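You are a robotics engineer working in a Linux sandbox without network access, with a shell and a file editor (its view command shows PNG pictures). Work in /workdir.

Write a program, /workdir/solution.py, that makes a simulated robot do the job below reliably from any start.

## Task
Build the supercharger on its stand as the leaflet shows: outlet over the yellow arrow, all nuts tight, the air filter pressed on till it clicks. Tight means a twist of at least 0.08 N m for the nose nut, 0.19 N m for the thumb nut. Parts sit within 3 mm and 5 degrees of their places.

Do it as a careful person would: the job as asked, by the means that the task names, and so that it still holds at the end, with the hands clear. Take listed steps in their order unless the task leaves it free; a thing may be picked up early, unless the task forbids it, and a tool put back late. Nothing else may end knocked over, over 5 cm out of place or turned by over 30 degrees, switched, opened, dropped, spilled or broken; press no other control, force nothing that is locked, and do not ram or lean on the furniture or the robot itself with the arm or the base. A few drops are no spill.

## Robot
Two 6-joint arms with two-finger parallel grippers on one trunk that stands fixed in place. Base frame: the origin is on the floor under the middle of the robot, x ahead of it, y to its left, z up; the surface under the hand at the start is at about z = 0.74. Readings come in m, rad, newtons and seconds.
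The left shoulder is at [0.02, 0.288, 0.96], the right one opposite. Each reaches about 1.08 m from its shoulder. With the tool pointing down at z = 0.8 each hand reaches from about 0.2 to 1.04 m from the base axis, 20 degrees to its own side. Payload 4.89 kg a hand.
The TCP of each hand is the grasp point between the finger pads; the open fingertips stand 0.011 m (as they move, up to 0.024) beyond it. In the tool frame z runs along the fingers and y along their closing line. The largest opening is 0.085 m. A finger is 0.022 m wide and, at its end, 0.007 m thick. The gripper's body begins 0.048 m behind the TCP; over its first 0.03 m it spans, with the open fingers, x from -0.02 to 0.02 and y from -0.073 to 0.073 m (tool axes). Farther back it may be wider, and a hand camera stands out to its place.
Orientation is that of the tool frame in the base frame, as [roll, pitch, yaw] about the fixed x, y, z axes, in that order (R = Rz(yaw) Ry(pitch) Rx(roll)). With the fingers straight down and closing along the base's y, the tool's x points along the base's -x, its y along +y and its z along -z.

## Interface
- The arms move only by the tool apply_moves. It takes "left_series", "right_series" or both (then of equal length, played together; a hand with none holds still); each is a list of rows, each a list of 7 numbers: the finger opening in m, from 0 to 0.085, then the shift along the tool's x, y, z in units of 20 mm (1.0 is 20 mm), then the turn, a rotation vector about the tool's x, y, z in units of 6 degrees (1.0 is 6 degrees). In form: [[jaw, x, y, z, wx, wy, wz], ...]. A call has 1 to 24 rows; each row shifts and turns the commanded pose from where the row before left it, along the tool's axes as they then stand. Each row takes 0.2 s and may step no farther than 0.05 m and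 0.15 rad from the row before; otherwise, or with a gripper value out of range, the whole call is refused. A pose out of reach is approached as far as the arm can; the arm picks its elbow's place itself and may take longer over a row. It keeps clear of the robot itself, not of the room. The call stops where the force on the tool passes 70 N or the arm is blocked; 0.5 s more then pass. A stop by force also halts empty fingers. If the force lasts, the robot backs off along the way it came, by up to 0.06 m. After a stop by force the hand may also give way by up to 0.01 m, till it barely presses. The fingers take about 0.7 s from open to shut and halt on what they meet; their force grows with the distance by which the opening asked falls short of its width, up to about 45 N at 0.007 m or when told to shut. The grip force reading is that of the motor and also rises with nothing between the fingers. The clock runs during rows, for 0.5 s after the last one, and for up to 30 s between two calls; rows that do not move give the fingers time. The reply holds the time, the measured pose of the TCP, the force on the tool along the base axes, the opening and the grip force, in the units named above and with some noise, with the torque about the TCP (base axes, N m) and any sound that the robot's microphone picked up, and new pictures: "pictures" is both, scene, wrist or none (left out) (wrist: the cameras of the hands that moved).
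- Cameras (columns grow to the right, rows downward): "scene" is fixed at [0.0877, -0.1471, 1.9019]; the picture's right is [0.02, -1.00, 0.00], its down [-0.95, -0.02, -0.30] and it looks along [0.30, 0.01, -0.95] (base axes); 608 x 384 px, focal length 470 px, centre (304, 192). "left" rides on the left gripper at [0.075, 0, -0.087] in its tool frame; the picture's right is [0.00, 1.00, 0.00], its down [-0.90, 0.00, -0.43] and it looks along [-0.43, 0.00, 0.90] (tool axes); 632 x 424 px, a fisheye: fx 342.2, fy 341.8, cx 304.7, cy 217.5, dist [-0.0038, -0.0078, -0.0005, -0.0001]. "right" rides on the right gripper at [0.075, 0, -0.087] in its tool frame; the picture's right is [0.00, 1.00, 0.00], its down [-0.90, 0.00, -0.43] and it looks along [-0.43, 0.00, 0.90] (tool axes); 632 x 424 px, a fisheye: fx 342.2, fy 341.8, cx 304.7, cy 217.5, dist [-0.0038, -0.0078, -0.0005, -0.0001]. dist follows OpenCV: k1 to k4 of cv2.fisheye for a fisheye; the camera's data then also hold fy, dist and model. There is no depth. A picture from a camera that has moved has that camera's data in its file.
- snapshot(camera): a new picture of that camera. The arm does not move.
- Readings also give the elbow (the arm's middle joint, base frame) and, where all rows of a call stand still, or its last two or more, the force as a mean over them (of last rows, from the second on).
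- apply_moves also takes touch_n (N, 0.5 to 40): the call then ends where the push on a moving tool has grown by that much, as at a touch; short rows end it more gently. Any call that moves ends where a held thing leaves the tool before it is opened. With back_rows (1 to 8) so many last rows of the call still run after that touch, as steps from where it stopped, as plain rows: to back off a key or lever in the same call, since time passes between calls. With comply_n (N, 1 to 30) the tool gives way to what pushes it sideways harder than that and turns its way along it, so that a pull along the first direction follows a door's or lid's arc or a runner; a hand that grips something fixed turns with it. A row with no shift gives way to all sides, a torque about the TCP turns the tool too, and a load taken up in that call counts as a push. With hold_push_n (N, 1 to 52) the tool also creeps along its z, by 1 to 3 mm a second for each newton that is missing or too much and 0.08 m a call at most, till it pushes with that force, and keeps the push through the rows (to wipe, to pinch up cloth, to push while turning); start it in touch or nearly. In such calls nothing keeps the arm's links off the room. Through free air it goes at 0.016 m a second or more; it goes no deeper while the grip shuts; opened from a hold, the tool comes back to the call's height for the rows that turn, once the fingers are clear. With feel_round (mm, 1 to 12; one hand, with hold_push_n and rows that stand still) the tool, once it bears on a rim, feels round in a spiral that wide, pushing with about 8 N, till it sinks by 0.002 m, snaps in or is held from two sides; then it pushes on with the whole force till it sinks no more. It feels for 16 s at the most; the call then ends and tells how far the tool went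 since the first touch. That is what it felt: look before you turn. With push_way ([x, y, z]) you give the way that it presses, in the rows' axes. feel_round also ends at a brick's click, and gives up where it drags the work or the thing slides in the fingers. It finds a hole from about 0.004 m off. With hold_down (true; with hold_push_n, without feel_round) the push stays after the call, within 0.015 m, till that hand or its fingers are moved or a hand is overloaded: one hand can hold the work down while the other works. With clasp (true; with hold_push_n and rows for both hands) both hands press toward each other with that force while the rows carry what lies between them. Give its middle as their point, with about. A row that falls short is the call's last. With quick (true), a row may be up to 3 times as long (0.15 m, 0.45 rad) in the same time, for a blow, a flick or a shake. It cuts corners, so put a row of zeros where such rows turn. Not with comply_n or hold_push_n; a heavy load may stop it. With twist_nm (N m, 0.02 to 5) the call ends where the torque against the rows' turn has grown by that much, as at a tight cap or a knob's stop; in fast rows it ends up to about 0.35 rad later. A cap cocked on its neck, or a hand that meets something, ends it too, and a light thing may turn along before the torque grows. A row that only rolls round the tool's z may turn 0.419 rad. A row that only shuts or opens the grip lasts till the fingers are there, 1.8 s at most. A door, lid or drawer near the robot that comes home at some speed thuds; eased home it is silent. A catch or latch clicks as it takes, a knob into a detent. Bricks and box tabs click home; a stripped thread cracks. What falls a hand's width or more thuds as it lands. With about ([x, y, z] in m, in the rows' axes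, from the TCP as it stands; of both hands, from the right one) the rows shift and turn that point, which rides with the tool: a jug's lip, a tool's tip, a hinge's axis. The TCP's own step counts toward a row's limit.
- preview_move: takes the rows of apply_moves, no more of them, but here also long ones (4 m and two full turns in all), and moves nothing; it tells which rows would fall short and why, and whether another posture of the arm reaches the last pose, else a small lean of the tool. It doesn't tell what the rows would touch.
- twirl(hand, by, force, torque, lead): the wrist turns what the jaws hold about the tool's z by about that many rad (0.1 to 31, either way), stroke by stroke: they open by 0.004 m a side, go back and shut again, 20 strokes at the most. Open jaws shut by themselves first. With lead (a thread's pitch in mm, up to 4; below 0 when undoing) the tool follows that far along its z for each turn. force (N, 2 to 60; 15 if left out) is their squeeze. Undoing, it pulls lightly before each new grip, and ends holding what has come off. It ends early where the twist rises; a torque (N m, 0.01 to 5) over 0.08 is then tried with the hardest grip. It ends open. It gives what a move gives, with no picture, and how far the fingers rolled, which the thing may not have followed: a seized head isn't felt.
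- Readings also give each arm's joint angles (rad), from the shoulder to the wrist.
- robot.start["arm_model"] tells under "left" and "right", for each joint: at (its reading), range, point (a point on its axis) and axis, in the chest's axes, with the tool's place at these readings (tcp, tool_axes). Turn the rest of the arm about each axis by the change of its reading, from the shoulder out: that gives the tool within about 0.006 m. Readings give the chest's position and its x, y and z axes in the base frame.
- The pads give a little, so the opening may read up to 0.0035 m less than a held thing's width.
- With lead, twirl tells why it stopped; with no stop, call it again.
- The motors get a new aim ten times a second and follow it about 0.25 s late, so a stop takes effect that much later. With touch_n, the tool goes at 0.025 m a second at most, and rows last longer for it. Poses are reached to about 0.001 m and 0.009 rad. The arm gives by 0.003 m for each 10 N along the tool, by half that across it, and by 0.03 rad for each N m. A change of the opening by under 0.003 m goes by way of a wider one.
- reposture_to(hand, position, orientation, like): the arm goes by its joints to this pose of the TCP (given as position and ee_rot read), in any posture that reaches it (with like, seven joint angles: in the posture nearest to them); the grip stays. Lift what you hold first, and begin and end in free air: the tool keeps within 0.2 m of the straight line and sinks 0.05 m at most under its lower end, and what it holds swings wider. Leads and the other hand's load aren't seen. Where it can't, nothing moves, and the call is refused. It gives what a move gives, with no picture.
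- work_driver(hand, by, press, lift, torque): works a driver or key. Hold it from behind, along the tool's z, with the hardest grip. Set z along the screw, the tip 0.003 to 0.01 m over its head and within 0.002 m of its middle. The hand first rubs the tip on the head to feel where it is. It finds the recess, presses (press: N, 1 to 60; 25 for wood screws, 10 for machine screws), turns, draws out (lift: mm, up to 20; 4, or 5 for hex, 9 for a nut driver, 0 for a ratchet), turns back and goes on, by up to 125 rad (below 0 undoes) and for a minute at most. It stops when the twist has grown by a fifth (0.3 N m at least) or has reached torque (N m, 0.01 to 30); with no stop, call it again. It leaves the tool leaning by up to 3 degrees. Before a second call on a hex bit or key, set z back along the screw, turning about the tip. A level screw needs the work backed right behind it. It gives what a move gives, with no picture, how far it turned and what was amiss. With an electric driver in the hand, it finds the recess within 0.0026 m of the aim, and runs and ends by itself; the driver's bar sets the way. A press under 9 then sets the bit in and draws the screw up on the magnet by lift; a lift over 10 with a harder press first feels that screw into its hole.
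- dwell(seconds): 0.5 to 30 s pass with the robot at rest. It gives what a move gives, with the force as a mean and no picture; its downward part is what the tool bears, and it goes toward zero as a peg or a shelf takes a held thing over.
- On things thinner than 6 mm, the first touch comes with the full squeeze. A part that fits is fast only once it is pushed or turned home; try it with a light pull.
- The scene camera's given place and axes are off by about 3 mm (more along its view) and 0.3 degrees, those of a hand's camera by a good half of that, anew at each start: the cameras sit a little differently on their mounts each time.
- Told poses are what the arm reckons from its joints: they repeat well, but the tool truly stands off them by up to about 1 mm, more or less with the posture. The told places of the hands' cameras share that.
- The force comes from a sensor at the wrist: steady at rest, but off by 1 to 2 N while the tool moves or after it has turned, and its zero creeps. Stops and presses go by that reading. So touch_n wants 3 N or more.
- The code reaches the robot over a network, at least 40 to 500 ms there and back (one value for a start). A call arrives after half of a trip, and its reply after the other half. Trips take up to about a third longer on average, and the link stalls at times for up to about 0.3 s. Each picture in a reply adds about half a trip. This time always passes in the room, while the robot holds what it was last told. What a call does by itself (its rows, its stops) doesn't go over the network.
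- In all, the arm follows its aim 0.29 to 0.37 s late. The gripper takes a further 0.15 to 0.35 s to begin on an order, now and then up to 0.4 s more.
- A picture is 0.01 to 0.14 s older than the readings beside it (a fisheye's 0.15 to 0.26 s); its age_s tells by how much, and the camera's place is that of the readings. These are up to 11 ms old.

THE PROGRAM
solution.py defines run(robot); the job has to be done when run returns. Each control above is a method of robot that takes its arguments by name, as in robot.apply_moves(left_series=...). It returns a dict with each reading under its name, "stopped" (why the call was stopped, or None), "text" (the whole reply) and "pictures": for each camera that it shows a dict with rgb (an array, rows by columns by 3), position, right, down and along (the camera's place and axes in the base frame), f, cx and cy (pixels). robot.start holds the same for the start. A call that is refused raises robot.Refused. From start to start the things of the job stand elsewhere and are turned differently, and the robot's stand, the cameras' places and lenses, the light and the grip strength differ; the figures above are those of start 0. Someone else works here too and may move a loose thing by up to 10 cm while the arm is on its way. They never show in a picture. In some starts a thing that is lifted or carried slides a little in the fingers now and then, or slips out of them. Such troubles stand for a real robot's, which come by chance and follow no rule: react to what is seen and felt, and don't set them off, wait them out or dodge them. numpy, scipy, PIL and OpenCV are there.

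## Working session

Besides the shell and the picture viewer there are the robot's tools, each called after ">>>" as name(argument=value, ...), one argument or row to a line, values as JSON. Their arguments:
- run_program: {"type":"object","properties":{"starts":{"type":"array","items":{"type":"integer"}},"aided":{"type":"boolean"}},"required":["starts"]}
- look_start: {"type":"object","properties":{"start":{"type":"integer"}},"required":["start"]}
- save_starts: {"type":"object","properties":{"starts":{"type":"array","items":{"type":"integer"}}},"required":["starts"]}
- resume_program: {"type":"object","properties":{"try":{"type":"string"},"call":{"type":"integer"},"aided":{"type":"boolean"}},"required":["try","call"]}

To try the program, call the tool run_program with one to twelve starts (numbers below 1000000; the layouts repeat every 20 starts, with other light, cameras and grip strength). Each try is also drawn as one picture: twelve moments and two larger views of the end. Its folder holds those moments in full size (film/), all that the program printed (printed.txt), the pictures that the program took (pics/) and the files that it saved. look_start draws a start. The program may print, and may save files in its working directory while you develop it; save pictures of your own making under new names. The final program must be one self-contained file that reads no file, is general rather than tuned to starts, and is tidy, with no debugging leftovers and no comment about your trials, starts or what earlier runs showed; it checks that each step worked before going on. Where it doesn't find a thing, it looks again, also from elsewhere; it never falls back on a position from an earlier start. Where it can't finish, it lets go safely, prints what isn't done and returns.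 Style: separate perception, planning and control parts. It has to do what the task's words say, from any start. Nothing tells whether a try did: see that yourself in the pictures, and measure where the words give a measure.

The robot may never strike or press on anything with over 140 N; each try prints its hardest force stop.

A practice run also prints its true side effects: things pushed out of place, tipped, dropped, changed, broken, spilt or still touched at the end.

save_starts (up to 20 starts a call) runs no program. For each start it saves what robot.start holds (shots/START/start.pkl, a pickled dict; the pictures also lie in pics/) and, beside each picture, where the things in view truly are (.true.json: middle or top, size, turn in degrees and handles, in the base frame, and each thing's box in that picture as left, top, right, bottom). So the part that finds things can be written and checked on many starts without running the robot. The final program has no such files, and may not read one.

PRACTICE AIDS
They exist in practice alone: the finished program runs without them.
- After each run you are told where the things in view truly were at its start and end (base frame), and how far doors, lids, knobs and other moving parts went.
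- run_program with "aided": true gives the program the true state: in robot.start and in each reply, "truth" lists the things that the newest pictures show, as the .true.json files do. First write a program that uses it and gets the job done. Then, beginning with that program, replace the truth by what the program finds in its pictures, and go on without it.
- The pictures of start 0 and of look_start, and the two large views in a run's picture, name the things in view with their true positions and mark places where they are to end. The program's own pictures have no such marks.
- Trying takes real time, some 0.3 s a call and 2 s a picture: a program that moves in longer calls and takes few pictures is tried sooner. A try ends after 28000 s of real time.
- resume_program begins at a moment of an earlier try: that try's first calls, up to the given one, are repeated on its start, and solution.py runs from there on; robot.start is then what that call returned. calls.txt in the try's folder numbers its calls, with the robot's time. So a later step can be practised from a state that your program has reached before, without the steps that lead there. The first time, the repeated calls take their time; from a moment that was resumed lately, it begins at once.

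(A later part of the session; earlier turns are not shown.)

```bash
cd /workdir && cat src/00_head.py src/10_kit.py
```

```text
"""Builds the supercharger on its stand, in the order of the leaflet.

Sections: geometry, the kit, perception, planning, control, the job.
Lengths are in metres and angles in radians unless a name says otherwise.
"""
import heapq
from copy import copy
from dataclasses import dataclass, field, replace
from functools import cached_property, lru_cache
from itertools import count, islice

import cv2
import numpy as np
from scipy.optimize import least_squares
from scipy.spatial import Delaunay, cKDTree
from scipy.spatial.transform import Rotation

# ======================================================================
# Geometry
# ======================================================================

MM = 0.001
DEG = np.pi / 180
UP = np.array([0.0, 0.0, 1.0])
FINGERS_DOWN = np.diag([-1.0, 1.0, -1.0])


def rot_z(angle):
    c, s = np.cos(angle), np.sin(angle)
    return np.array([[c, -s, 0], [s, c, 0], [0, 0, 1]])


def rot_y(angle):
    c, s = np.cos(angle), np.sin(angle)
    return np.array([[c, 0, s], [0, 1, 0], [-s, 0, c]])


def wrap(angle, period=2 * np.pi):
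    return (angle + period / 2) % period - period / 2


def heading(angle):
    return np.array([np.cos(angle), np.sin(angle), 0.0])


def unit(v):
    return v / (np.linalg.norm(v, axis=-1, keepdims=True) + 1e-12)


def gap(a, b):
    """Distance between two points as seen from above."""
    return float(np.hypot(a[0] - b[0], a[1] - b[1]))


def at_height(p, z):
    return np.array([p[0], p[1], z])


def mm(*values):
    return np.array(values, float) * MM


def grid(*ticks):
    return np.stack(np.meshgrid(*ticks, indexing="ij"), -1).reshape(-1, len(ticks))


@dataclass(frozen=True, eq=False)
class Frame:
    """Place of a thing: the middle of its foot, and its axes as columns."""
    origin: np.ndarray = field(default_factory=lambda: np.zeros(3))
    axes: np.ndarray = field(default_factory=lambda: np.eye(3))

    @property
    def yaw(self):
        return float(np.arctan2(-self.axes[0, 1], self.axes[1, 1]))

    @property
    def upright(self):
        return self.axes[2, 2] > 0.9

    @property
    def inverse(self):
        return self.relative(Frame())

    def to_world(self, points):
        return np.asarray(points) @ self.axes.T + self.origin

    def to_local(self, points):
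        return (np.asarray(points) - self.origin) @ self.axes

    def carry(self, inner):
        return Frame(self.to_world(inner.origin), self.axes @ inner.axes)

    def relative(self, outer):
        return Frame(self.to_local(outer.origin), self.axes.T @ outer.axes)

    def step_to(self, other):
        """Shift and rotation vector from this frame to the other, along this one's axes."""
        step = self.relative(other)
        return np.r_[step.origin, Rotation.from_matrix(step.axes).as_rotvec()]

    def stepped(self, step):
        return self.carry(Frame(step[:3], Rotation.from_rotvec(step[3:]).as_matrix()))

    def shifted(self, by):
        return Frame(self.origin + by, self.axes)

    def turned(self, turn, about):
        return Frame(about + turn @ (self.origin - about), turn @ self.axes)


@dataclass(frozen=True, eq=False)
class Pose:
    """A tool pose with a level closing line; tilt swings the fingertips toward the heading yaw."""
    p: np.ndarray
    yaw: float
    tilt: float = 0.0

    @classmethod
    def nearest(cls, frame):
        along = frame.axes[:, 2]
        return cls(frame.origin, frame.yaw, float(np.arctan2(along @ heading(frame.yaw), -along[2])))

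    @cached_property
    def frame(self):
        return Frame(self.p, rot_z(self.yaw) @ rot_y(-self.tilt) @ FINGERS_DOWN)

    def shifted(self, by):
        return replace(self, p=self.p + by)

    def at(self, z):
        return replace(self, p=at_height(self.p, z))

    def swung(self, angle, about):
        return Pose(about + rot_z(angle) @ (self.p - about), self.yaw + angle, self.tilt)


def outside_by(excess):
    """Signed distance to a body, from how far a point exceeds it along each of its directions."""
    return np.linalg.norm(np.maximum(excess, 0), axis=-1) + np.minimum(excess.max(-1), 0)


def circle(radius, z):
    """Points round a circle about the z axis, and their tangents."""
    angle = np.linspace(0, 2 * np.pi, int(np.clip(radius / (0.3 * MM), 20, 90)), endpoint=False)
    c, s = np.cos(angle), np.sin(angle)
    return np.c_[radius * c, radius * s, np.full_like(c, z)], np.c_[-s, c, np.zeros_like(c)]


def segment(a, b):
    """Points along a straight line, and their tangents."""
    count = int(np.clip(np.linalg.norm(b - a) / (2 * MM), 1, 30))
    share = (np.arange(count)[:, None] + 0.5) / count
    return a + share * (b - a), np.tile(unit(b - a), (count, 1))


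@dataclass(frozen=True, eq=False)
class Tube:
    """A cylinder about the z axis of its frame; crisp names those of its edges that show in a picture."""
    radius: float
    low: float
    high: float
    bore: float
    paint: str
    crisp: str
    frame: Frame

    @property
    def bounds(self):
        return np.array([[-self.radius, -self.radius, self.low], [self.radius, self.radius, self.high]])

    @property
    def hull(self):
        return np.vstack([circle(self.radius, z)[0][::2] for z in np.linspace(self.low, self.high, 3)])

    def distance(self, q, hollow):
        rho = np.hypot(q[..., 0], q[..., 1])
        across = np.maximum(rho - self.radius, self.bore - rho if hollow and self.bore else -1)
        return outside_by(np.stack([across, np.maximum(self.low - q[..., 2], q[..., 2] - self.high)], -1))

    def edges(self, eye):
        found = [circle(r, z) for r in (self.radius, self.bore) if r
                 for end, z in (("foot", self.low), ("top", self.high)) if end in self.crisp]
        span = np.hypot(eye[0], eye[1])
        if span > self.radius and "sides" in self.crisp:
            for side in (-1, 1):
                foot = self.radius * heading(np.arctan2(eye[1], eye[0]) + side * np.arccos(self.radius / span))
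                found.append(segment(foot + self.low * UP, foot + self.high * UP))
        return found


@dataclass(frozen=True, eq=False)
class Ball:
    radius: float
    paint: str
    frame: Frame

    @property
    def bounds(self):
        return np.outer([-1, 1], np.full(3, self.radius))

    @property
    def hull(self):
        return self.radius * unit(grid(*np.linspace(*self.bounds, 4).T))

    def distance(self, q, hollow):
        return np.linalg.norm(q, axis=-1) - self.radius

    def edges(self, eye):
        sine = self.radius / np.linalg.norm(eye)
        facing = Rotation.align_vectors([eye], [UP])[0]
        return [tuple(facing.apply(v) for v in circle(self.radius * np.sqrt(1 - sine ** 2), self.radius * sine))]


@dataclass(frozen=True, eq=False)
class Box:
    bounds: np.ndarray
    paint: str
    crisp: str
    frame: Frame

    @property
    def hull(self):
        return grid(*np.linspace(*self.bounds, 5).T)

    def distance(self, q, hollow):
        return outside_by(np.maximum(self.bounds[0] - q, q - self.bounds[1]))

    def edges(self, eye):
        corner = grid(*self.bounds.T)
        return [segment(corner[i], corner[i | bit]) for i in range(8) for bit in (1, 2, 4)
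                if not i & bit and ("sides" if bit == 1 else "top" if i & 1 else "foot") in self.crisp]


def tube(radius, low, high, paint, bore=0, crisp="top sides foot", at=(0, 0, 0), axes=np.eye(3)):
    """A Tube, from sizes in millimetres."""
    return Tube(*mm(radius, low, high, bore), paint, crisp, Frame(mm(*at), axes))


def box(x, y, z, paint, crisp="top sides foot", axes=np.eye(3)):
    """A Box, from its three ranges in millimetres."""
    return Box(np.sort(np.array([x, y, z]).T * MM, axis=0), paint, crisp, Frame(axes=axes))


class Shape:
    """A rigid thing as a union of painted solids; other solids round it may hide some of its edges."""

    def __init__(self, *solids, among=()):
        self.solids, self.among = solids, among

    def placed(self, frame):
        """The solids as they stand when the shape is at that place."""
        return [replace(solid, frame=frame.carry(solid.frame)) for solid in self.solids]

    def distance(self, points, hollow=True):
        return np.min([s.distance(s.frame.to_local(points), hollow) for s in self.solids], axis=0)

    @lru_cache(maxsize=None)
    def shell(self, step, offset=0.0):
        """Points a step apart on the outside, or that far off it, with their normals and paints."""
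        points, normals, paints = [], [], []
        for solid in self.solids:
            low, high = solid.bounds + np.array([[-1], [1]]) * (offset + 0.45 * step)
            q = grid(*[np.linspace(a, b, int((b - a) / step) + 2) for a, b in zip(low, high)])
            miss = solid.distance(q, False) - offset
            q, miss = q[abs(miss) < step / 2], miss[abs(miss) < step / 2]
            normal = unit(np.stack([solid.distance(q + d, False) - solid.distance(q - d, False)
                                    for d in 1e-5 * np.eye(3)], -1))
            q = q - normal * miss[:, None]
            keep = self.distance(solid.frame.to_world(q + 0.1 * MM * normal), not offset) > offset
            if not offset:
                keep &= solid.distance(q, True) < 0.1 * MM
            points.append(solid.frame.to_world(q[keep]))
            normals.append(normal[keep] @ solid.frame.axes.T)
            paints += [solid.paint] * keep.sum()
        return np.vstack(points), np.vstack(normals), np.array(paints)

    def hides(self, points, eye):
        """Which points the shape covers as seen from the eye."""
        steps = 0.4 * MM * np.arange(2, 40) ** 1.6
        rays = points[:, None] + unit(eye - points)[:, None] * steps[:, None]
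        return (self.distance(rays) < -0.12 * MM).any(axis=1)

    def edges(self, eye):
        """The edge points that show from the eye, and their tangents."""
        points, tangents = [], []
        for solid in self.solids:
            others = [other for other in self.solids if other is not solid and other.paint == solid.paint]
            for p, t in solid.edges(solid.frame.to_local(eye)):
                p = solid.frame.to_world(p)
                free = Shape(*others).distance(p) > 0.1 * MM if others else np.ones(len(p), bool)
                points.append(p[free])
                tangents.append(t[free] @ solid.frame.axes.T)
        points, tangents = np.vstack(points), np.vstack(tangents)
        shown = ~Shape(*self.solids, *self.among).hides(points, eye)
        return points[shown], tangents[shown]


# ======================================================================
# The kit and the hand (sizes in millimetres)
# ======================================================================

QUARTERS = np.arange(4) * 90 * DEG
STUDS = [71 * heading(angle) for angle in QUARTERS]
STUD_TOP = 144 * MM
SHAFT_TOP = 146 * MM
LYING = rot_y(90 * DEG)
BENCH_TOP = 0.74
CRADLE = 3 * MM

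STAND = Shape(
    box((-95.1, 95.1), (-95.1, 95.1), (0, 10), "slate", crisp="top"),
    box((-46, -36), (-78, -42), (9, 10.3), "gold", crisp=""),
    box((-76, -62), (-75, -25), (9, 10.3), "gold", crisp=""),
    *[tube(3.9, 10, 13, "grey", crisp="top", at=corner) for corner in grid([-86, 86], [-86, 86], [0])],
    tube(44.3, 10, 26, "grey", bore=29, crisp="top"),
    tube(28.9, 10, 20, "grey", crisp=""),
    tube(12.8, 20, 20.6, "copper", bore=9.4, crisp="top"),
    *[box((40, 71), (-9.2, 9.2), (10, 26), "grey", crisp="top", axes=rot_z(angle)) for angle in QUARTERS],
    *[tube(10.8, 10, 26, "grey", crisp="top", at=stud) for stud in STUDS],
    *[tube(2.75, 26, 143, "steel", crisp="sides", at=stud) for stud in STUDS],
    *[tube(2.1, 143, 144, "steel", crisp="top", at=stud) for stud in STUDS])
RACK = Shape(
    box((-25, 25), (-23, 177), (0, 8), "grey"),
    tube(16, 8, 22, "grey"),
    *[tube(2.5, 8, 28, "steel", at=(0, 48 + 36 * peg, 0), crisp="") for peg in range(4)])
LEANING = rot_y(-63 * DEG)
LEAFLET = Shape(box((0, 300), (-210, 210), (-2, 0), "grey", crisp="top", axes=LEANING))
LEAFLET_FOOT = Shape(*[box(x, y, (-1, 0), paint, axes=LEANING) for paint, x, y in (
    ("grey", (0, 25), (-210, 210)), ("grey", (25, 150), (-210, -185)), ("grey", (25, 150), (185, 210)),
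    ("bench", (-30, 0), (-240, 240)), ("bench", (0, 100), (-240, -210)), ("bench", (0, 100), (210, 240)))])


@dataclass(frozen=True, eq=False)
class Kind:
    """A sort of part: what it looks like and how it is held."""
    name: str
    shape: Shape
    height: float
    radius: float
    width: float           # between the pads
    hold: float            # height of the fingertips over its foot
    count: int = 1
    symmetry: int = 0      # how often it repeats in a turn; 0 if it is round
    reversible: bool = False


def kind(name, solids, height, radius, width, hold, **traits):
    return Kind(name, Shape(*solids), *mm(height, radius, width, hold), **traits)


ROTOR = kind("rotor", [
    tube(11.5, 24, 61, "dark", crisp="sides foot"), tube(9.5, 61, 65, "dark", crisp=""),
    tube(7, 65, 79.3, "steel"), tube(4.9, 0, 132, "steel", crisp="top sides"), tube(2.8, 132, 144, "steel")],
    height=144, radius=12, width=10, hold=105)
STATOR = kind("stator", [
    tube(22.6, 0, 5, "copper", bore=13, crisp="foot"), tube(23.8, 5, 45, "dark", crisp="sides"),
    tube(23, 45, 50, "copper", bore=13, crisp="top")],
    height=50, radius=24, width=48, hold=38, reversible=True)
JACKET = kind("cooling jacket", [tube(28.9, 0.5, 57.5, "red", bore=24.5)],
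              height=58, radius=29, width=58, hold=48, reversible=True)
SPACER = kind("spacer", [tube(6.8, 0.3, 54.6, "dark", bore=3.5)],
              height=55, radius=7, width=13.5, hold=41, count=4, reversible=True)
PLATE = kind("back plate", [
    tube(56, 0, 8, "grey", bore=13.2), tube(20, 8, 18, "grey", bore=13.2),
    *[box((50, 66), (-7, 7), (0, 8), "grey", axes=rot_z(angle), crisp="") for angle in QUARTERS],
    *[tube(10, 0.5, 8, "grey ear", bore=4.5, at=stud) for stud in STUDS]],
    height=18, radius=81, width=40, hold=9.5, symmetry=4)
BEARING = kind("bearing", [
    tube(13, 0.3, 11.5, "steel", bore=5.3), tube(13, 11, 11.6, "grey", bore=11, crisp=""),
    tube(11, 11, 12, "rose", bore=7.6, crisp="top")],
    height=12, radius=13, width=26, hold=6, reversible=True)
SEAL = kind("seal ring", [tube(29, 0, 16, "green", bore=20)],
            height=16, radius=29, width=58, hold=4, reversible=True)
COLLAR = kind("shaft collar", [tube(8.4, 0.3, 9.7, "copper", bore=5.2)],
              height=10, radius=8.5, width=16.5, hold=3, reversible=True)
WHEEL = kind("compressor wheel", [
    tube(30, 0, 2.5, "gold"), tube(22, 2.5, 8, "gold", crisp=""), tube(15, 8, 20, "gold", crisp=""),
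    tube(8.7, 20, 26.3, "gold", bore=5.1, crisp="top")],
    height=26, radius=30, width=58.5, hold=0.9)
NOSE_NUT = kind("nose nut", [tube(8.5, 0, 10.8, "purple", crisp="sides foot"), Ball(8.9 * MM, "purple", Frame(mm(0, 0, 10.8)))],
                height=20, radius=9, width=17.2, hold=3)
VOLUTE = kind("volute", [
    tube(54, 0, 30, "steel", crisp=""), tube(38, 30, 44, "grey", bore=22.5, crisp=""),
    tube(25.8, 44, 70, "grey", bore=22.5),
    *[tube(9, 0.5, 30, "steel", bore=4.5, at=stud, crisp="sides foot") for stud in STUDS],
    *[tube(9, 30, 36.7, "grey ear", bore=4.5, at=stud, crisp="top") for stud in STUDS],
    tube(16, 0, 60, "steel", at=(0, -46.5, 20), axes=LYING, crisp="sides"),
    tube(16, 60, 110, "grey pipe", at=(0, -46.5, 20), axes=LYING, crisp="sides top")],
    height=70, radius=81, width=52, hold=47, symmetry=1)
THUMB_NUT = kind("thumb nut", [tube(7, 0, 5, "steel", crisp=""), tube(12.2, 5.5, 16.8, "gold", bore=3.2)],
                 height=17, radius=12.5, width=24.8, hold=4, count=4)
COUPLER = kind("outlet coupler", [tube(20.5, 0, 46, "blue", bore=16.5)],
               height=46, radius=20.5, width=40.7, hold=10, reversible=True)
FILTER = kind("air filter", [
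    tube(29.5, 1, 13, "black"), tube(28, 13, 50, "red", crisp=""), tube(25.9, 50, 54.5, "black")],
    height=55, radius=30, width=53, hold=32)
PLAINEST_FIRST = [SEAL, NOSE_NUT, COUPLER, PLATE, VOLUTE, WHEEL, JACKET, FILTER, STATOR, THUMB_NUT, BEARING, COLLAR,
                  SPACER, ROTOR]

ROTOR_IN_RACK = Frame(mm(0, 0, 10))
FULL_RACK = Shape(*RACK.solids, *ROTOR.shape.placed(ROTOR_IN_RACK))

WIDEST = 0.085
PALM = 0.048
PAD_HALF_WIDTH = 0.011
CAMERA = mm(75, 0, -87)


def fingertip(opening):
    """How far the fingertips stand beyond the TCP."""
    return np.sqrt(0.05715 ** 2 - (opening / 2 - 0.0049) ** 2) - 0.0325


def fingers(opening_mm):
    """Pads and linkage in the tool's frame."""
    half, tip = opening_mm / 2, fingertip(opening_mm * MM) / MM
    links = ((11, half, half + 7.5, tip - 38, tip), (14, half, half + 20, tip - 45, tip - 34),
             (20, half, half + 32, tip - 66, tip - 41), (20, min(half, 20), 66, -95, -62))
    return Shape(*[box((-depth, depth), (side * inner, side * outer), (low, high), "black")
                   for side in (-1, 1) for depth, inner, outer, low, high in links])


@lru_cache(maxsize=None)
def hand_points(opening_mm):
    """Points on the fingers, body, camera and wrist in the tool's frame."""
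    near = Shape(*fingers(opening_mm).solids, box((-20, 20), (-45, 45), (-95, -48), "black"))
    far = Shape(tube(45, -300, -78, "black"), box((35, 100), (-25, 25), (-130, -72), "black"))
    return np.vstack([near.shell(5 * MM)[0], far.shell(10 * MM)[0]])
```

```bash
cd /workdir && cat src/20_see.py src/30_bench.py
```

```text
# ======================================================================
# Perception
# ======================================================================

GLANCE = 8      # so few points are tried at each place in the first pass of a search


def ramp(x, zero, one):
    return np.clip((x - zero) / (one - zero), 0, 1)


def paint_maps(rgb):
    """How well each pixel fits each paint, judged against the colour of the bench top."""
    rgb = cv2.GaussianBlur(rgb.astype(np.float32), (0, 0), 0.7)
    log = np.log(rgb + 8)
    redness, yellowness, light = log[..., 0] - log[..., 1], log[..., 1] - log[..., 2], log.max(-1)
    bench = (redness > 0.02) & (redness < 0.35) & (yellowness > 0.12) & (yellowness < 0.6) & (light > np.log(70))
    if not bench.any():
        bench[:] = True
    r, y, v = (channel - np.median(channel[bench]) for channel in (redness, yellowness, light))
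    glare = 0.6 * ramp(rgb[..., 0], 225, 250) * ramp(y, -0.25, -0.12)
    neutral = ramp(y, -0.07, -0.15) * ramp(y, -0.6, -0.45) * ramp(abs(r + 0.1), 0.25, 0.15)
    return {
        "bench": ramp(np.hypot(r, y), 0.1, 0.06) * ramp(v, -0.9, -0.6),
        "black": ramp(v, -1.2, -2.0) * ramp(r, 0.5, 0.3),
        "dark": ramp(v, -0.7, -1.7) * ramp(r, 0.5, 0.3),
        "slate": neutral * ramp(v, 0.15, -0.1) * ramp(v, -1.6, -1.3),
        "grey": neutral * ramp(v, -1.1, -0.6),
        "red": ramp(r, 0.35, 0.6) * ramp(y - 0.3 * r, -0.15, -0.3),
        "copper": np.maximum(ramp(r, 0.08, 0.25) * ramp(y - 0.3 * r, -0.4, -0.25) * ramp(y - r, 0.35, 0.1), glare),
        "rose": ramp(r - 0.42 * y, 0.03, 0.09) * ramp(y - 0.4 * r, 0.0, -0.08) * ramp(v, -0.5, -0.2) * ramp(r, 1, 0.7),
        "gold": np.maximum(ramp(y, 0.15, 0.35) * ramp(y - r, 0.0, 0.2) * ramp(r, -0.3, -0.15), glare),
        "green": ramp(r, -0.25, -0.45) * ramp(y, -0.25, -0.1),
        "blue": ramp(y, -0.5, -0.7) * ramp(r, -0.2, -0.4),
        "purple": ramp(y, -0.4, -0.7) * ramp(r, -0.05, 0.1)}


def told_camera(picture):
    return Frame(np.array(picture["position"]), np.array([picture[k] for k in ("right", "down", "along")]).T)


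class View:
    """One picture with its camera; a hand's picture also knows the hand that is in it."""

    def __init__(self, picture, tool=None, opening=None, mount=Frame()):
        self.picture, self.tool = picture, tool
        self.camera = told_camera(picture).carry(mount)
        self.paints = {name: image.astype(np.float32) for name, image in paint_maps(picture["rgb"]).items()}
        self.tones = cv2.GaussianBlur(np.sqrt(picture["rgb"].astype(np.float32) + 4), (0, 0), 0.8)
        self.clear = np.ones(picture["rgb"].shape[:2], np.float32)
        if tool:
            self.clear[-20:] = 0
            self.clear = self.without(fingers(round(opening / MM)).placed(tool)).clear

    @property
    def eye(self):
        return self.camera.origin

    def project(self, points, camera=None):
        q = (camera or self.camera).to_local(points)
        lens = self.picture
        if lens.get("model") == "fisheye":
            off_axis = np.hypot(q[..., 0], q[..., 1]) + 1e-12
            angle = np.arctan2(off_axis, q[..., 2])
            scale = angle * np.polyval([*lens["dist"][::-1], 1], np.minimum(angle, 1.5) ** 2) / off_axis
        else:
            scale = 1 / np.maximum(q[..., 2], 1e-6)
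        centre = [lens["cx"] - 0.5, lens["cy"] - 0.5]
        return q[..., :2] * scale[..., None] * [lens["f"], lens.get("fy", lens["f"])] + centre

    @staticmethod
    def sample(image, pixels):
        """The image between its pixels, and zero outside it."""
        table = pixels.reshape(-1, pixels.shape[-2], 2).astype(np.float32)
        values = np.concatenate([cv2.remap(image, table[i:i + 30000], None, cv2.INTER_LINEAR)
                                 for i in range(0, len(table), 30000)])
        return values.reshape(pixels.shape[:-1] + image.shape[2:])

    def remounted(self, mount):
        view = copy(self)
        view.camera = told_camera(self.picture).carry(mount)
        return view

    def without(self, solids):
        """This view with the given solids blotted out."""
        mask = np.ones_like(self.clear)
        for solid in solids:
            pixels = self.project(solid.frame.to_world(solid.hull)).astype(np.int32)
            cv2.fillConvexPoly(mask, cv2.convexHull(pixels), 0)
        view = copy(self)
        view.clear = self.clear * cv2.erode(mask, np.ones((7, 7)))
        return view

    def shows(self, point):
        return self.sample(self.clear, self.project(point[None]))[0] > 0.5


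@lru_cache(maxsize=None)
def swatches(shape, slack):
    """For each paint, points on the shape; and points just beside it. All come with their normals.

    A second word after a paint marks a feature that is judged by itself. Bare steel is not judged.
    """
    extent = max(np.ptp(solid.bounds, axis=0).max() for solid in shape.solids)
    step = max(extent / 60, 0.8 * MM)
    skin, skin_normals, paints = shape.shell(step)
    halo, halo_normals, _ = shape.shell(1.5 * step, 3.5 * MM + extent / 50 + slack)
    shuffled = np.random.default_rng(0).permutation
    patches = {}
    for paint in sorted(set(paints) - {"steel"}):
        chosen = shuffled(np.flatnonzero(paints == paint))
        patches[paint] = skin[chosen], skin_normals[chosen]
    chosen = shuffled(len(halo))
    return patches, (halo[chosen], halo_normals[chosen])


def likeness(shape, origins, axes, views, count=200, slack=0.0):
    """For each place, how far the pictures show the shape's paints on it and not beside it (1 at best).

    With slack, a place that is off by about that much still does well.
    """
    patches, halo = swatches(shape, slack)

    def mean_paint(points, normals, paints, weigh, unseen):
        points, normals = points @ axes.T, normals @ axes.T
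        total, weight = np.zeros((len(paints), len(origins))), np.zeros(len(origins))
        for view in views:
            pixels = view.project(origins[:, None] + points)
            share = weigh(unit(view.eye - origins - points.mean(0)) @ normals.T)
            share *= view.sample(view.clear, pixels) / (share.sum(1, keepdims=True) + 1e-9)
            share *= share.sum(1, keepdims=True)
            weight += share.sum(1)
            total += [(share * (view.sample(view.paints[paint.split()[0]], pixels) - unseen)).sum(1)
                      for paint in paints]
        return unseen + total / np.maximum(weight, 0.15 * len(views))

    contrast = np.vstack([mean_paint(points[:count], normals[:count], [paint], lambda facing: facing.clip(0), 0)
                          for paint, (points, normals) in patches.items()])
    if count > GLANCE and "bench" not in patches:
        contrast -= mean_paint(halo[0][:2 * count], halo[1][:2 * count], list(patches),
                               lambda facing: np.exp(-(facing / 0.25) ** 2), 1)
    contrast = contrast.clip(0)
    return contrast.mean(0) if slack else (contrast.mean(0) + contrast.min(0)) / 2


def climb(shape, frame, views, step, turn):
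    """Slides and turns a place on the level to where the likeness is greatest."""
    around = grid(np.arange(-2, 3), np.arange(-2, 3), [0]) / 2
    middle = np.mean([points.mean(0) for points, _ in swatches(shape, 0.0)[0].values()], axis=0)
    for scale, slack in ((1, step / 2), (1, 0.0), (0.5, 0.0), (0.5, 0.0), (0.2, 0.0)):
        turned = [frame.turned(rot_z(a), frame.to_world(middle)) for a in {0, -turn * scale, turn * scale}]
        scores = np.array([likeness(shape, f.origin + around * step * scale, f.axes, views, 150, slack)
                           for f in turned])
        which, where = np.unravel_index(scores.argmax(), scores.shape)
        frame = turned[which].shifted(around[where] * step * scale)
    return float(scores.max()), frame


def search(shape, rests, spots, step, views, most):
    """The likeliest places of a shape that rests in one of the given ways on one of the spots."""
    scores = np.ones((len(rests), len(spots)))
    for count, keep in ((GLANCE, scores.size), (30, 8000), (120, 400)):
        chosen = scores >= max(0.08, np.sort(scores, axis=None)[-min(keep, scores.size)])
        scores[:] = 0
        for row, rest, short in zip(scores, rests, chosen):
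            if short.any():
                row[short] = likeness(shape, spots[short] + rest.origin, rest.axes, views, count, step / 2)
    found = []
    while len(found) < most and scores.max() > 0.08:
        which, where = np.unravel_index(scores.argmax(), scores.shape)
        score, frame = climb(shape, rests[which].shifted(spots[where]), views, step, 6 * DEG * (len(rests) > 1))
        if len(rests) > 1:
            turned = [rest.shifted(frame.carry(rests[which].inverse).origin) for rest in rests]
            best = max(turned, key=lambda f: likeness(shape, f.origin[None], f.axes, views, 100, step / 2)[0])
            score, frame = max((score, frame), climb(shape, best, views, step / 2, 6 * DEG), key=lambda item: item[0])
        found.append((score, frame))
        scores[:, np.linalg.norm(spots - spots[where], axis=1) < 3 * step] = 0
    return sorted(found, key=lambda item: -item[0])


def trace_edges(view, camera, points, tangents, reach):
    """Looks across each expected edge for a true one: which points show, the normals, and the offsets in pixels."""
    pixels = view.project(points, camera)
    normals = unit(view.project(points + 0.1 * MM * tangents, camera) - pixels)[:, ::-1] * [1, -1]
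    offsets = np.arange(-reach - 1, reach + 1.01, 0.5)
    across = pixels[:, None] + offsets[:, None] * normals[:, None]
    profile = view.sample(view.tones, across)
    slope = np.linalg.norm(profile[:, 2:] - profile[:, :-2], axis=-1)
    before, here, after = slope[:, :-2], slope[:, 1:-1], slope[:, 2:]
    merit = (here >= before) * (here > after) * (here > 0.22) * np.sqrt(here) * np.exp(-(offsets[2:-2] / reach) ** 2)
    best = np.arange(len(points)), merit.argmax(1)
    finer = 0.25 * (after - before)[best] / np.maximum((2 * here - before - after)[best], 1e-6)
    miss = np.where(merit[best] > 0, offsets[2:-2][best[1]] + finer, np.nan)
    return view.sample(view.clear, across).min(1) > 0.5, pixels, normals, miss


@dataclass(frozen=True)
class Fit:
    frame: Frame
    mount: Frame       # how the camera sits off its told place
    support: float     # share of the expected edges that the pictures show


def fit_edges(shape, frame, views, spread, mount_spread=(0,) * 6, reaches=(5, 3, 2, 2), axes=np.eye(3)):
    """Moves a shape onto the edges in the pictures.

    The spreads say how far the shape may shift along and turn about the given axes, and the camera likewise.
    """
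    spread = np.r_[spread, mount_spread]
    free = np.flatnonzero(spread)
    pivot = Frame(frame.origin, axes)

    def place(x):
        values = np.zeros(12)
        values[free] = x * spread[free]
        return pivot.stepped(values[:6]).carry(pivot.relative(frame)), Frame().stepped(values[6:])

    def residuals(x, traces):
        moved, mount = place(x)
        out = [((view.project(moved.to_world(points), view.camera.carry(mount)) - pixels) * normals).sum(1)
               for view, points, pixels, normals in traces]
        out = [2.5 * np.sign(e) * np.sqrt(np.log1p((e / softness) ** 2) * 30 / max(len(e), 30)) * softness
               for e in out]
        return np.concatenate(out + [x])

    x = np.zeros(len(free))
    outlines = [shape.edges(frame.to_local(view.eye)) for view in views]
    for reach in reaches:
        moved, mount = place(x)
        softness, traces, misses = reach / 4, [], []
        for view, (points, tangents) in zip(views, outlines):
            shown, pixels, normals, miss = trace_edges(view, view.camera.carry(mount), moved.to_world(points),
                                                       tangents @ moved.axes.T, reach)
            misses.append(miss[shown])
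            good = shown & np.isfinite(miss)
            traces.append((view, points[good], (pixels + miss[:, None] * normals)[good], normals[good]))
        x = least_squares(residuals, x, args=(traces,), max_nfev=12).x
    misses = np.concatenate(misses)
    return Fit(*place(x), float((abs(misses) < 1.2).sum() / max(len(misses), 20)))



@dataclass(eq=False)
class Part:
    kind: Kind
    frame: Frame
    merit: float = 1.0     # how well the pictures showed it there

    @property
    def middle(self):
        return self.frame.to_world(UP * self.kind.height / 2)

    @property
    def solids(self):
        return self.kind.shape.placed(self.frame)


def turns(count, span=2 * np.pi):
    return [Frame(axes=rot_z(span * i / count)) for i in range(count)]


def rests(kind, lying):
    """The ways in which a part may rest on the bench, with its middle over the origin."""
    if not lying:
        return turns(24 // kind.symmetry, 2 * np.pi / kind.symmetry) if kind.symmetry else [Frame()]
    on_side = Frame(np.array([-kind.height / 2, 0, kind.radius + (CRADLE if kind is COUPLER else 0)]), LYING)
    return [turn.carry(on_side) for turn in (turns(10, np.pi) if kind.reversible else turns(20))]


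def measure(part, views, reaches=(6, 3, 2)):
    """A resting part at the place where its edges fit the pictures, with the merit of that sighting."""
    kind = part.kind
    views = [view for view in views if view.shows(part.middle)] or views
    turn = 0.1 if kind.symmetry or not part.frame.upright else 0
    fit = fit_edges(kind.shape, part.frame, views, [4 * MM, 4 * MM, 0, 0, 0, turn], reaches=reaches)
    colour = likeness(kind.shape, fit.frame.origin[None], fit.frame.axes, views)[0]
    return Part(kind, fit.frame, colour * fit.support)


def pinched(part, view):
    """Where a resting part is once the pads have shut on it, which moves it only along their closing line."""
    turn = 0.05 if part.kind.symmetry or not part.frame.upright else 0
    frame = part.frame.shifted(-view.tool.axes[:, 1] * view.tool.to_local(part.middle)[1])
    return fit_edges(part.kind.shape, frame, [view], [0.3 * MM, MM, 0, 0, 0, turn], axes=rot_z(view.tool.yaw)).frame


def seen_grip(kind, grip, view, usual=0.0):
    """How a part sits in the hand by one picture, given how it sat last and the support that its edges had then.

    A picture hardly tells how far off a thing is, so a slide is taken to go downward unless that fits badly.
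    """
    level, last = rot_z(view.tool.yaw), view.tool.carry(grip)
    fit = fit_edges(kind.shape, last, [view], [0.2 * MM, 0.3 * MM, 4 * MM, 0, 0.005, 0], reaches=(12, 7, 4, 2), axes=level)
    if fit.support < 0.85 * usual:
        pads = view.tool.to_world(mm(0, 0, 10))
        guesses = [last.turned(level @ rot_y(angle) @ level.T, pads).shifted(-slide * UP)
                   for angle in np.arange(-3, 4) * 5 * DEG for slide in mm(0, 7, 14)]
        fits = [fit_edges(kind.shape, guess, [view], [MM, 0.5 * MM, 3 * MM, 0, 0.04, 0], reaches=(8, 4, 2), axes=level)
                for guess in guesses]
        best = max(fits, key=lambda fit: fit.support - 0.1 * abs(last.step_to(fit.frame)[3:]).max())
        fit = best if best.support > fit.support + 0.15 else fit
    return replace(fit, frame=view.tool.relative(fit.frame))


def calibrate(stand, views):
    """The stand's true place and how one hand's camera sits on its mount, from several of its pictures."""
    stand = climb(STAND, stand, views, 8 * MM, 3 * DEG)[1]
    return fit_edges(STAND, stand, views, [5 * MM, 5 * MM, 0.1 * MM, 0, 0, 0.05], [2 * MM] * 3 + [0.003] * 3,
                     reaches=(8, 5, 3, 2, 2))


def find_stand(views):
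    """The stand's rough place, or None."""
    spots = grid(np.arange(0.25, 1.1, 0.02), np.arange(-0.6, 0.6, 0.02), [BENCH_TOP])
    found = search(STAND, turns(24), spots, 0.02, views, 3)
    return found[0][1] if found and found[0][0] > 0.25 else None


class Bench:
    """What is known of the things on the bench."""
    BELIEVED = 0.16

    def __init__(self, stand):
        self.stand = stand
        self.outline = self.rack = self.leaflet = None
        self.loose, self.seated = [], []

    @property
    def top(self):
        return self.stand.origin[2]

    def missing(self, kind):
        return kind.count - sum(part.kind is kind for part in self.loose + self.seated)

    def known_solids(self, but=None):
        """All that could be taken for a loose part, or hide one."""
        solids = STAND.placed(self.stand)[1:] + (LEAFLET.placed(self.leaflet) if self.leaflet else [])
        return solids + [solid for part in self.loose + self.seated if part is not but for solid in part.solids]

    def in_front_of(self, part, eye):
        """The known solids that may hide some of a part from the eye."""
        return [solid for solid in self.known_solids(but=part)
                if solid.frame.to_world(solid.hull)[:, 2].max() > part.middle[2]
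                and gap(solid.frame.to_world(solid.bounds.mean(0)), eye) < gap(part.middle, eye)]

    def floor(self, spots):
        height = np.full(len(spots), self.top)
        for frame, shape in ((self.stand, STAND), (self.rack, RACK)):
            if frame:
                low, high = shape.solids[0].bounds
                local = frame.to_local(spots)[:, :2]
                height[((local > low[:2]) & (local < high[:2])).all(1)] += high[2]
        return height

    def spots(self, step, near, within, radius=0.0):
        """Places where a thing of that radius could rest, each at the height of what it would rest on."""
        spots = grid(*[near[i] + np.arange(-within, within + step / 2, step) for i in (0, 1)], [self.top])
        spots = spots[(np.hypot(*(spots - near)[:, :2].T) <= within) & (self.outline.find_simplex(spots[:, :2]) >= 0)
                      & (np.hypot(*(spots - self.stand.origin)[:, :2].T) > 0.04 + 1.2 * radius)]
        if self.leaflet:
            local = self.leaflet.to_local(spots)
            spots = spots[(local[:, 0] < 0) | (abs(local[:, 1]) > 0.21)]
        spots[:, 2] = self.floor(spots)
        return spots

    def find_outline(self, views):
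        """The bench top is the largest patch that all pictures show in its colour."""
        ticks = [self.stand.origin[i] + np.arange(-0.7, 0.7, 0.01) for i in (0, 1)]
        cells = grid(*ticks, [self.top]).reshape(len(ticks[0]), -1, 3)
        pixels = [view.project(cells) for view in views]
        bare = sum(view.sample(view.paints["bench"] * view.clear, p) for view, p in zip(views, pixels))
        seen = sum(view.sample(view.clear, p) for view, p in zip(views, pixels))
        patch = cv2.morphologyEx((bare > 0.7 * seen + 0.1).astype(np.uint8), cv2.MORPH_OPEN, np.ones((3, 3)))
        _, labels, stats, _ = cv2.connectedComponentsWithStats(patch)
        large = 1 + np.flatnonzero(stats[1:, cv2.CC_STAT_AREA] > 0.2 * stats[1:, cv2.CC_STAT_AREA].max())
        self.outline = Delaunay(cells[np.isin(labels, large), :2])

    def find_leaflet(self, views):
        facing_robot = [Frame(axes=rot_z(angle * DEG)) for angle in range(-40, 41, 8)]
        found = search(LEAFLET_FOOT, facing_robot, self.spots(0.02, self.stand.origin, 0.45), 0.02, views, 3)
        if found and found[0][0] > 0.3:
            spread = [10 * MM, 10 * MM, 0, 0, 0, 0.05]
            self.leaflet = fit_edges(LEAFLET, found[0][1], views, spread, reaches=(12, 6, 3)).frame

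    def find_rack(self, views, near, within):
        """The rack, and the rotor that stands in it."""
        places = [frame for _, frame in search(FULL_RACK, turns(24), self.spots(0.012, near, within), 0.012, views, 3)]
        fits = [fit_edges(FULL_RACK, frame, views, [5 * MM, 5 * MM, 0, 0, 0, 0.1], reaches=(7, 4, 2)) for frame in places]
        best = max(fits, key=lambda fit: fit.support, default=None)
        if best and best.support > 0.45:
            self.rack = best.frame
            self.loose.append(Part(ROTOR, self.rack.carry(ROTOR_IN_RACK)))

    def sightings(self, kind, views, near, within, toppled):
        """Candidates for parts of a kind, the best first."""
        step = float(np.clip(0.7 * kind.radius, 5 * MM, 15 * MM))
        spots = self.spots(step, near, within, kind.radius)
        can_lie = kind in (SPACER, COUPLER) or toppled and not kind.symmetry
        can_stand = kind is not COUPLER or toppled
        found = [measure(Part(kind, frame), views)
                 for lying, possible in ((False, can_stand), (True, can_lie)) if possible
                 for _, frame in search(kind.shape, rests(kind, lying), spots, step, views, self.missing(kind) + 2)]
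        return sorted(found, key=lambda part: -part.merit)

    def take_stock(self, views, near, within, toppled=False):
        """Looks in the pictures for the parts that are missing; what is found is blotted out for the next ones."""
        if self.missing(ROTOR):
            self.find_rack(views, near, within)
        views = [view.without(self.known_solids()) for view in views]
        for kind in PLAINEST_FIRST:
            for part in self.sightings(kind, views, near, within, toppled) if self.missing(kind) else []:
                if self.missing(kind) and measure(part, views, (2,)).merit > self.BELIEVED:
                    self.loose.append(part)
                    views = [view.without(part.solids) for view in views]

    def check(self, part, *views):
        """Whether the first picture still shows a part at its place; if so, that place is measured anew in all."""
        views = [view.without(self.in_front_of(part, view.eye)) for view in views]
        near = Part(part.kind, climb(part.kind.shape, part.frame, views[:1], 2 * MM, 0)[1])
        found = max((measure(guess, views[:1]) for guess in (part, near)), key=lambda sighting: sighting.merit)
        if found.merit < self.BELIEVED / 2:
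            return False
        if views[1:] and gap(found.middle, part.middle) < 6 * MM:
            found = measure(part, views)
        part.frame, part.merit = found.frame, found.merit
        return True

    def seating(self, kind, place, way_out, views):
        """How well the pictures show a part at a place on the stand, and how far it stands off along the way out."""
        assembly = Shape(*STAND.placed(self.stand), *[solid for part in self.seated for solid in part.solids])
        shape = Shape(*kind.shape.solids, among=assembly.placed(place.inverse))
        axes = Rotation.align_vectors([way_out], [UP])[0].as_matrix()
        fit = fit_edges(shape, place, views, [0.3 * MM, 0.3 * MM, 2 * MM, 0, 0, 0], reaches=(4, 3, 2), axes=axes)
        return fit.support, float((fit.frame.origin - place.origin) @ way_out)

    def review(self, view, target):
        """Checks a part and its neighbours against a new picture, and follows those that were moved."""
        around = target.middle
        neighbours = [part for part in self.loose if gap(part.middle, around) < 0.14 and view.shows(part.middle)]
        doubted = [part for part in {target, *neighbours} if not self.check(part, view)]
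        self.loose = [part for part in self.loose if part not in doubted]
        if doubted:
            self.take_stock([view], around, 0.22)
        self.loose += [part for part in doubted if part is not target and self.missing(part.kind)]
```

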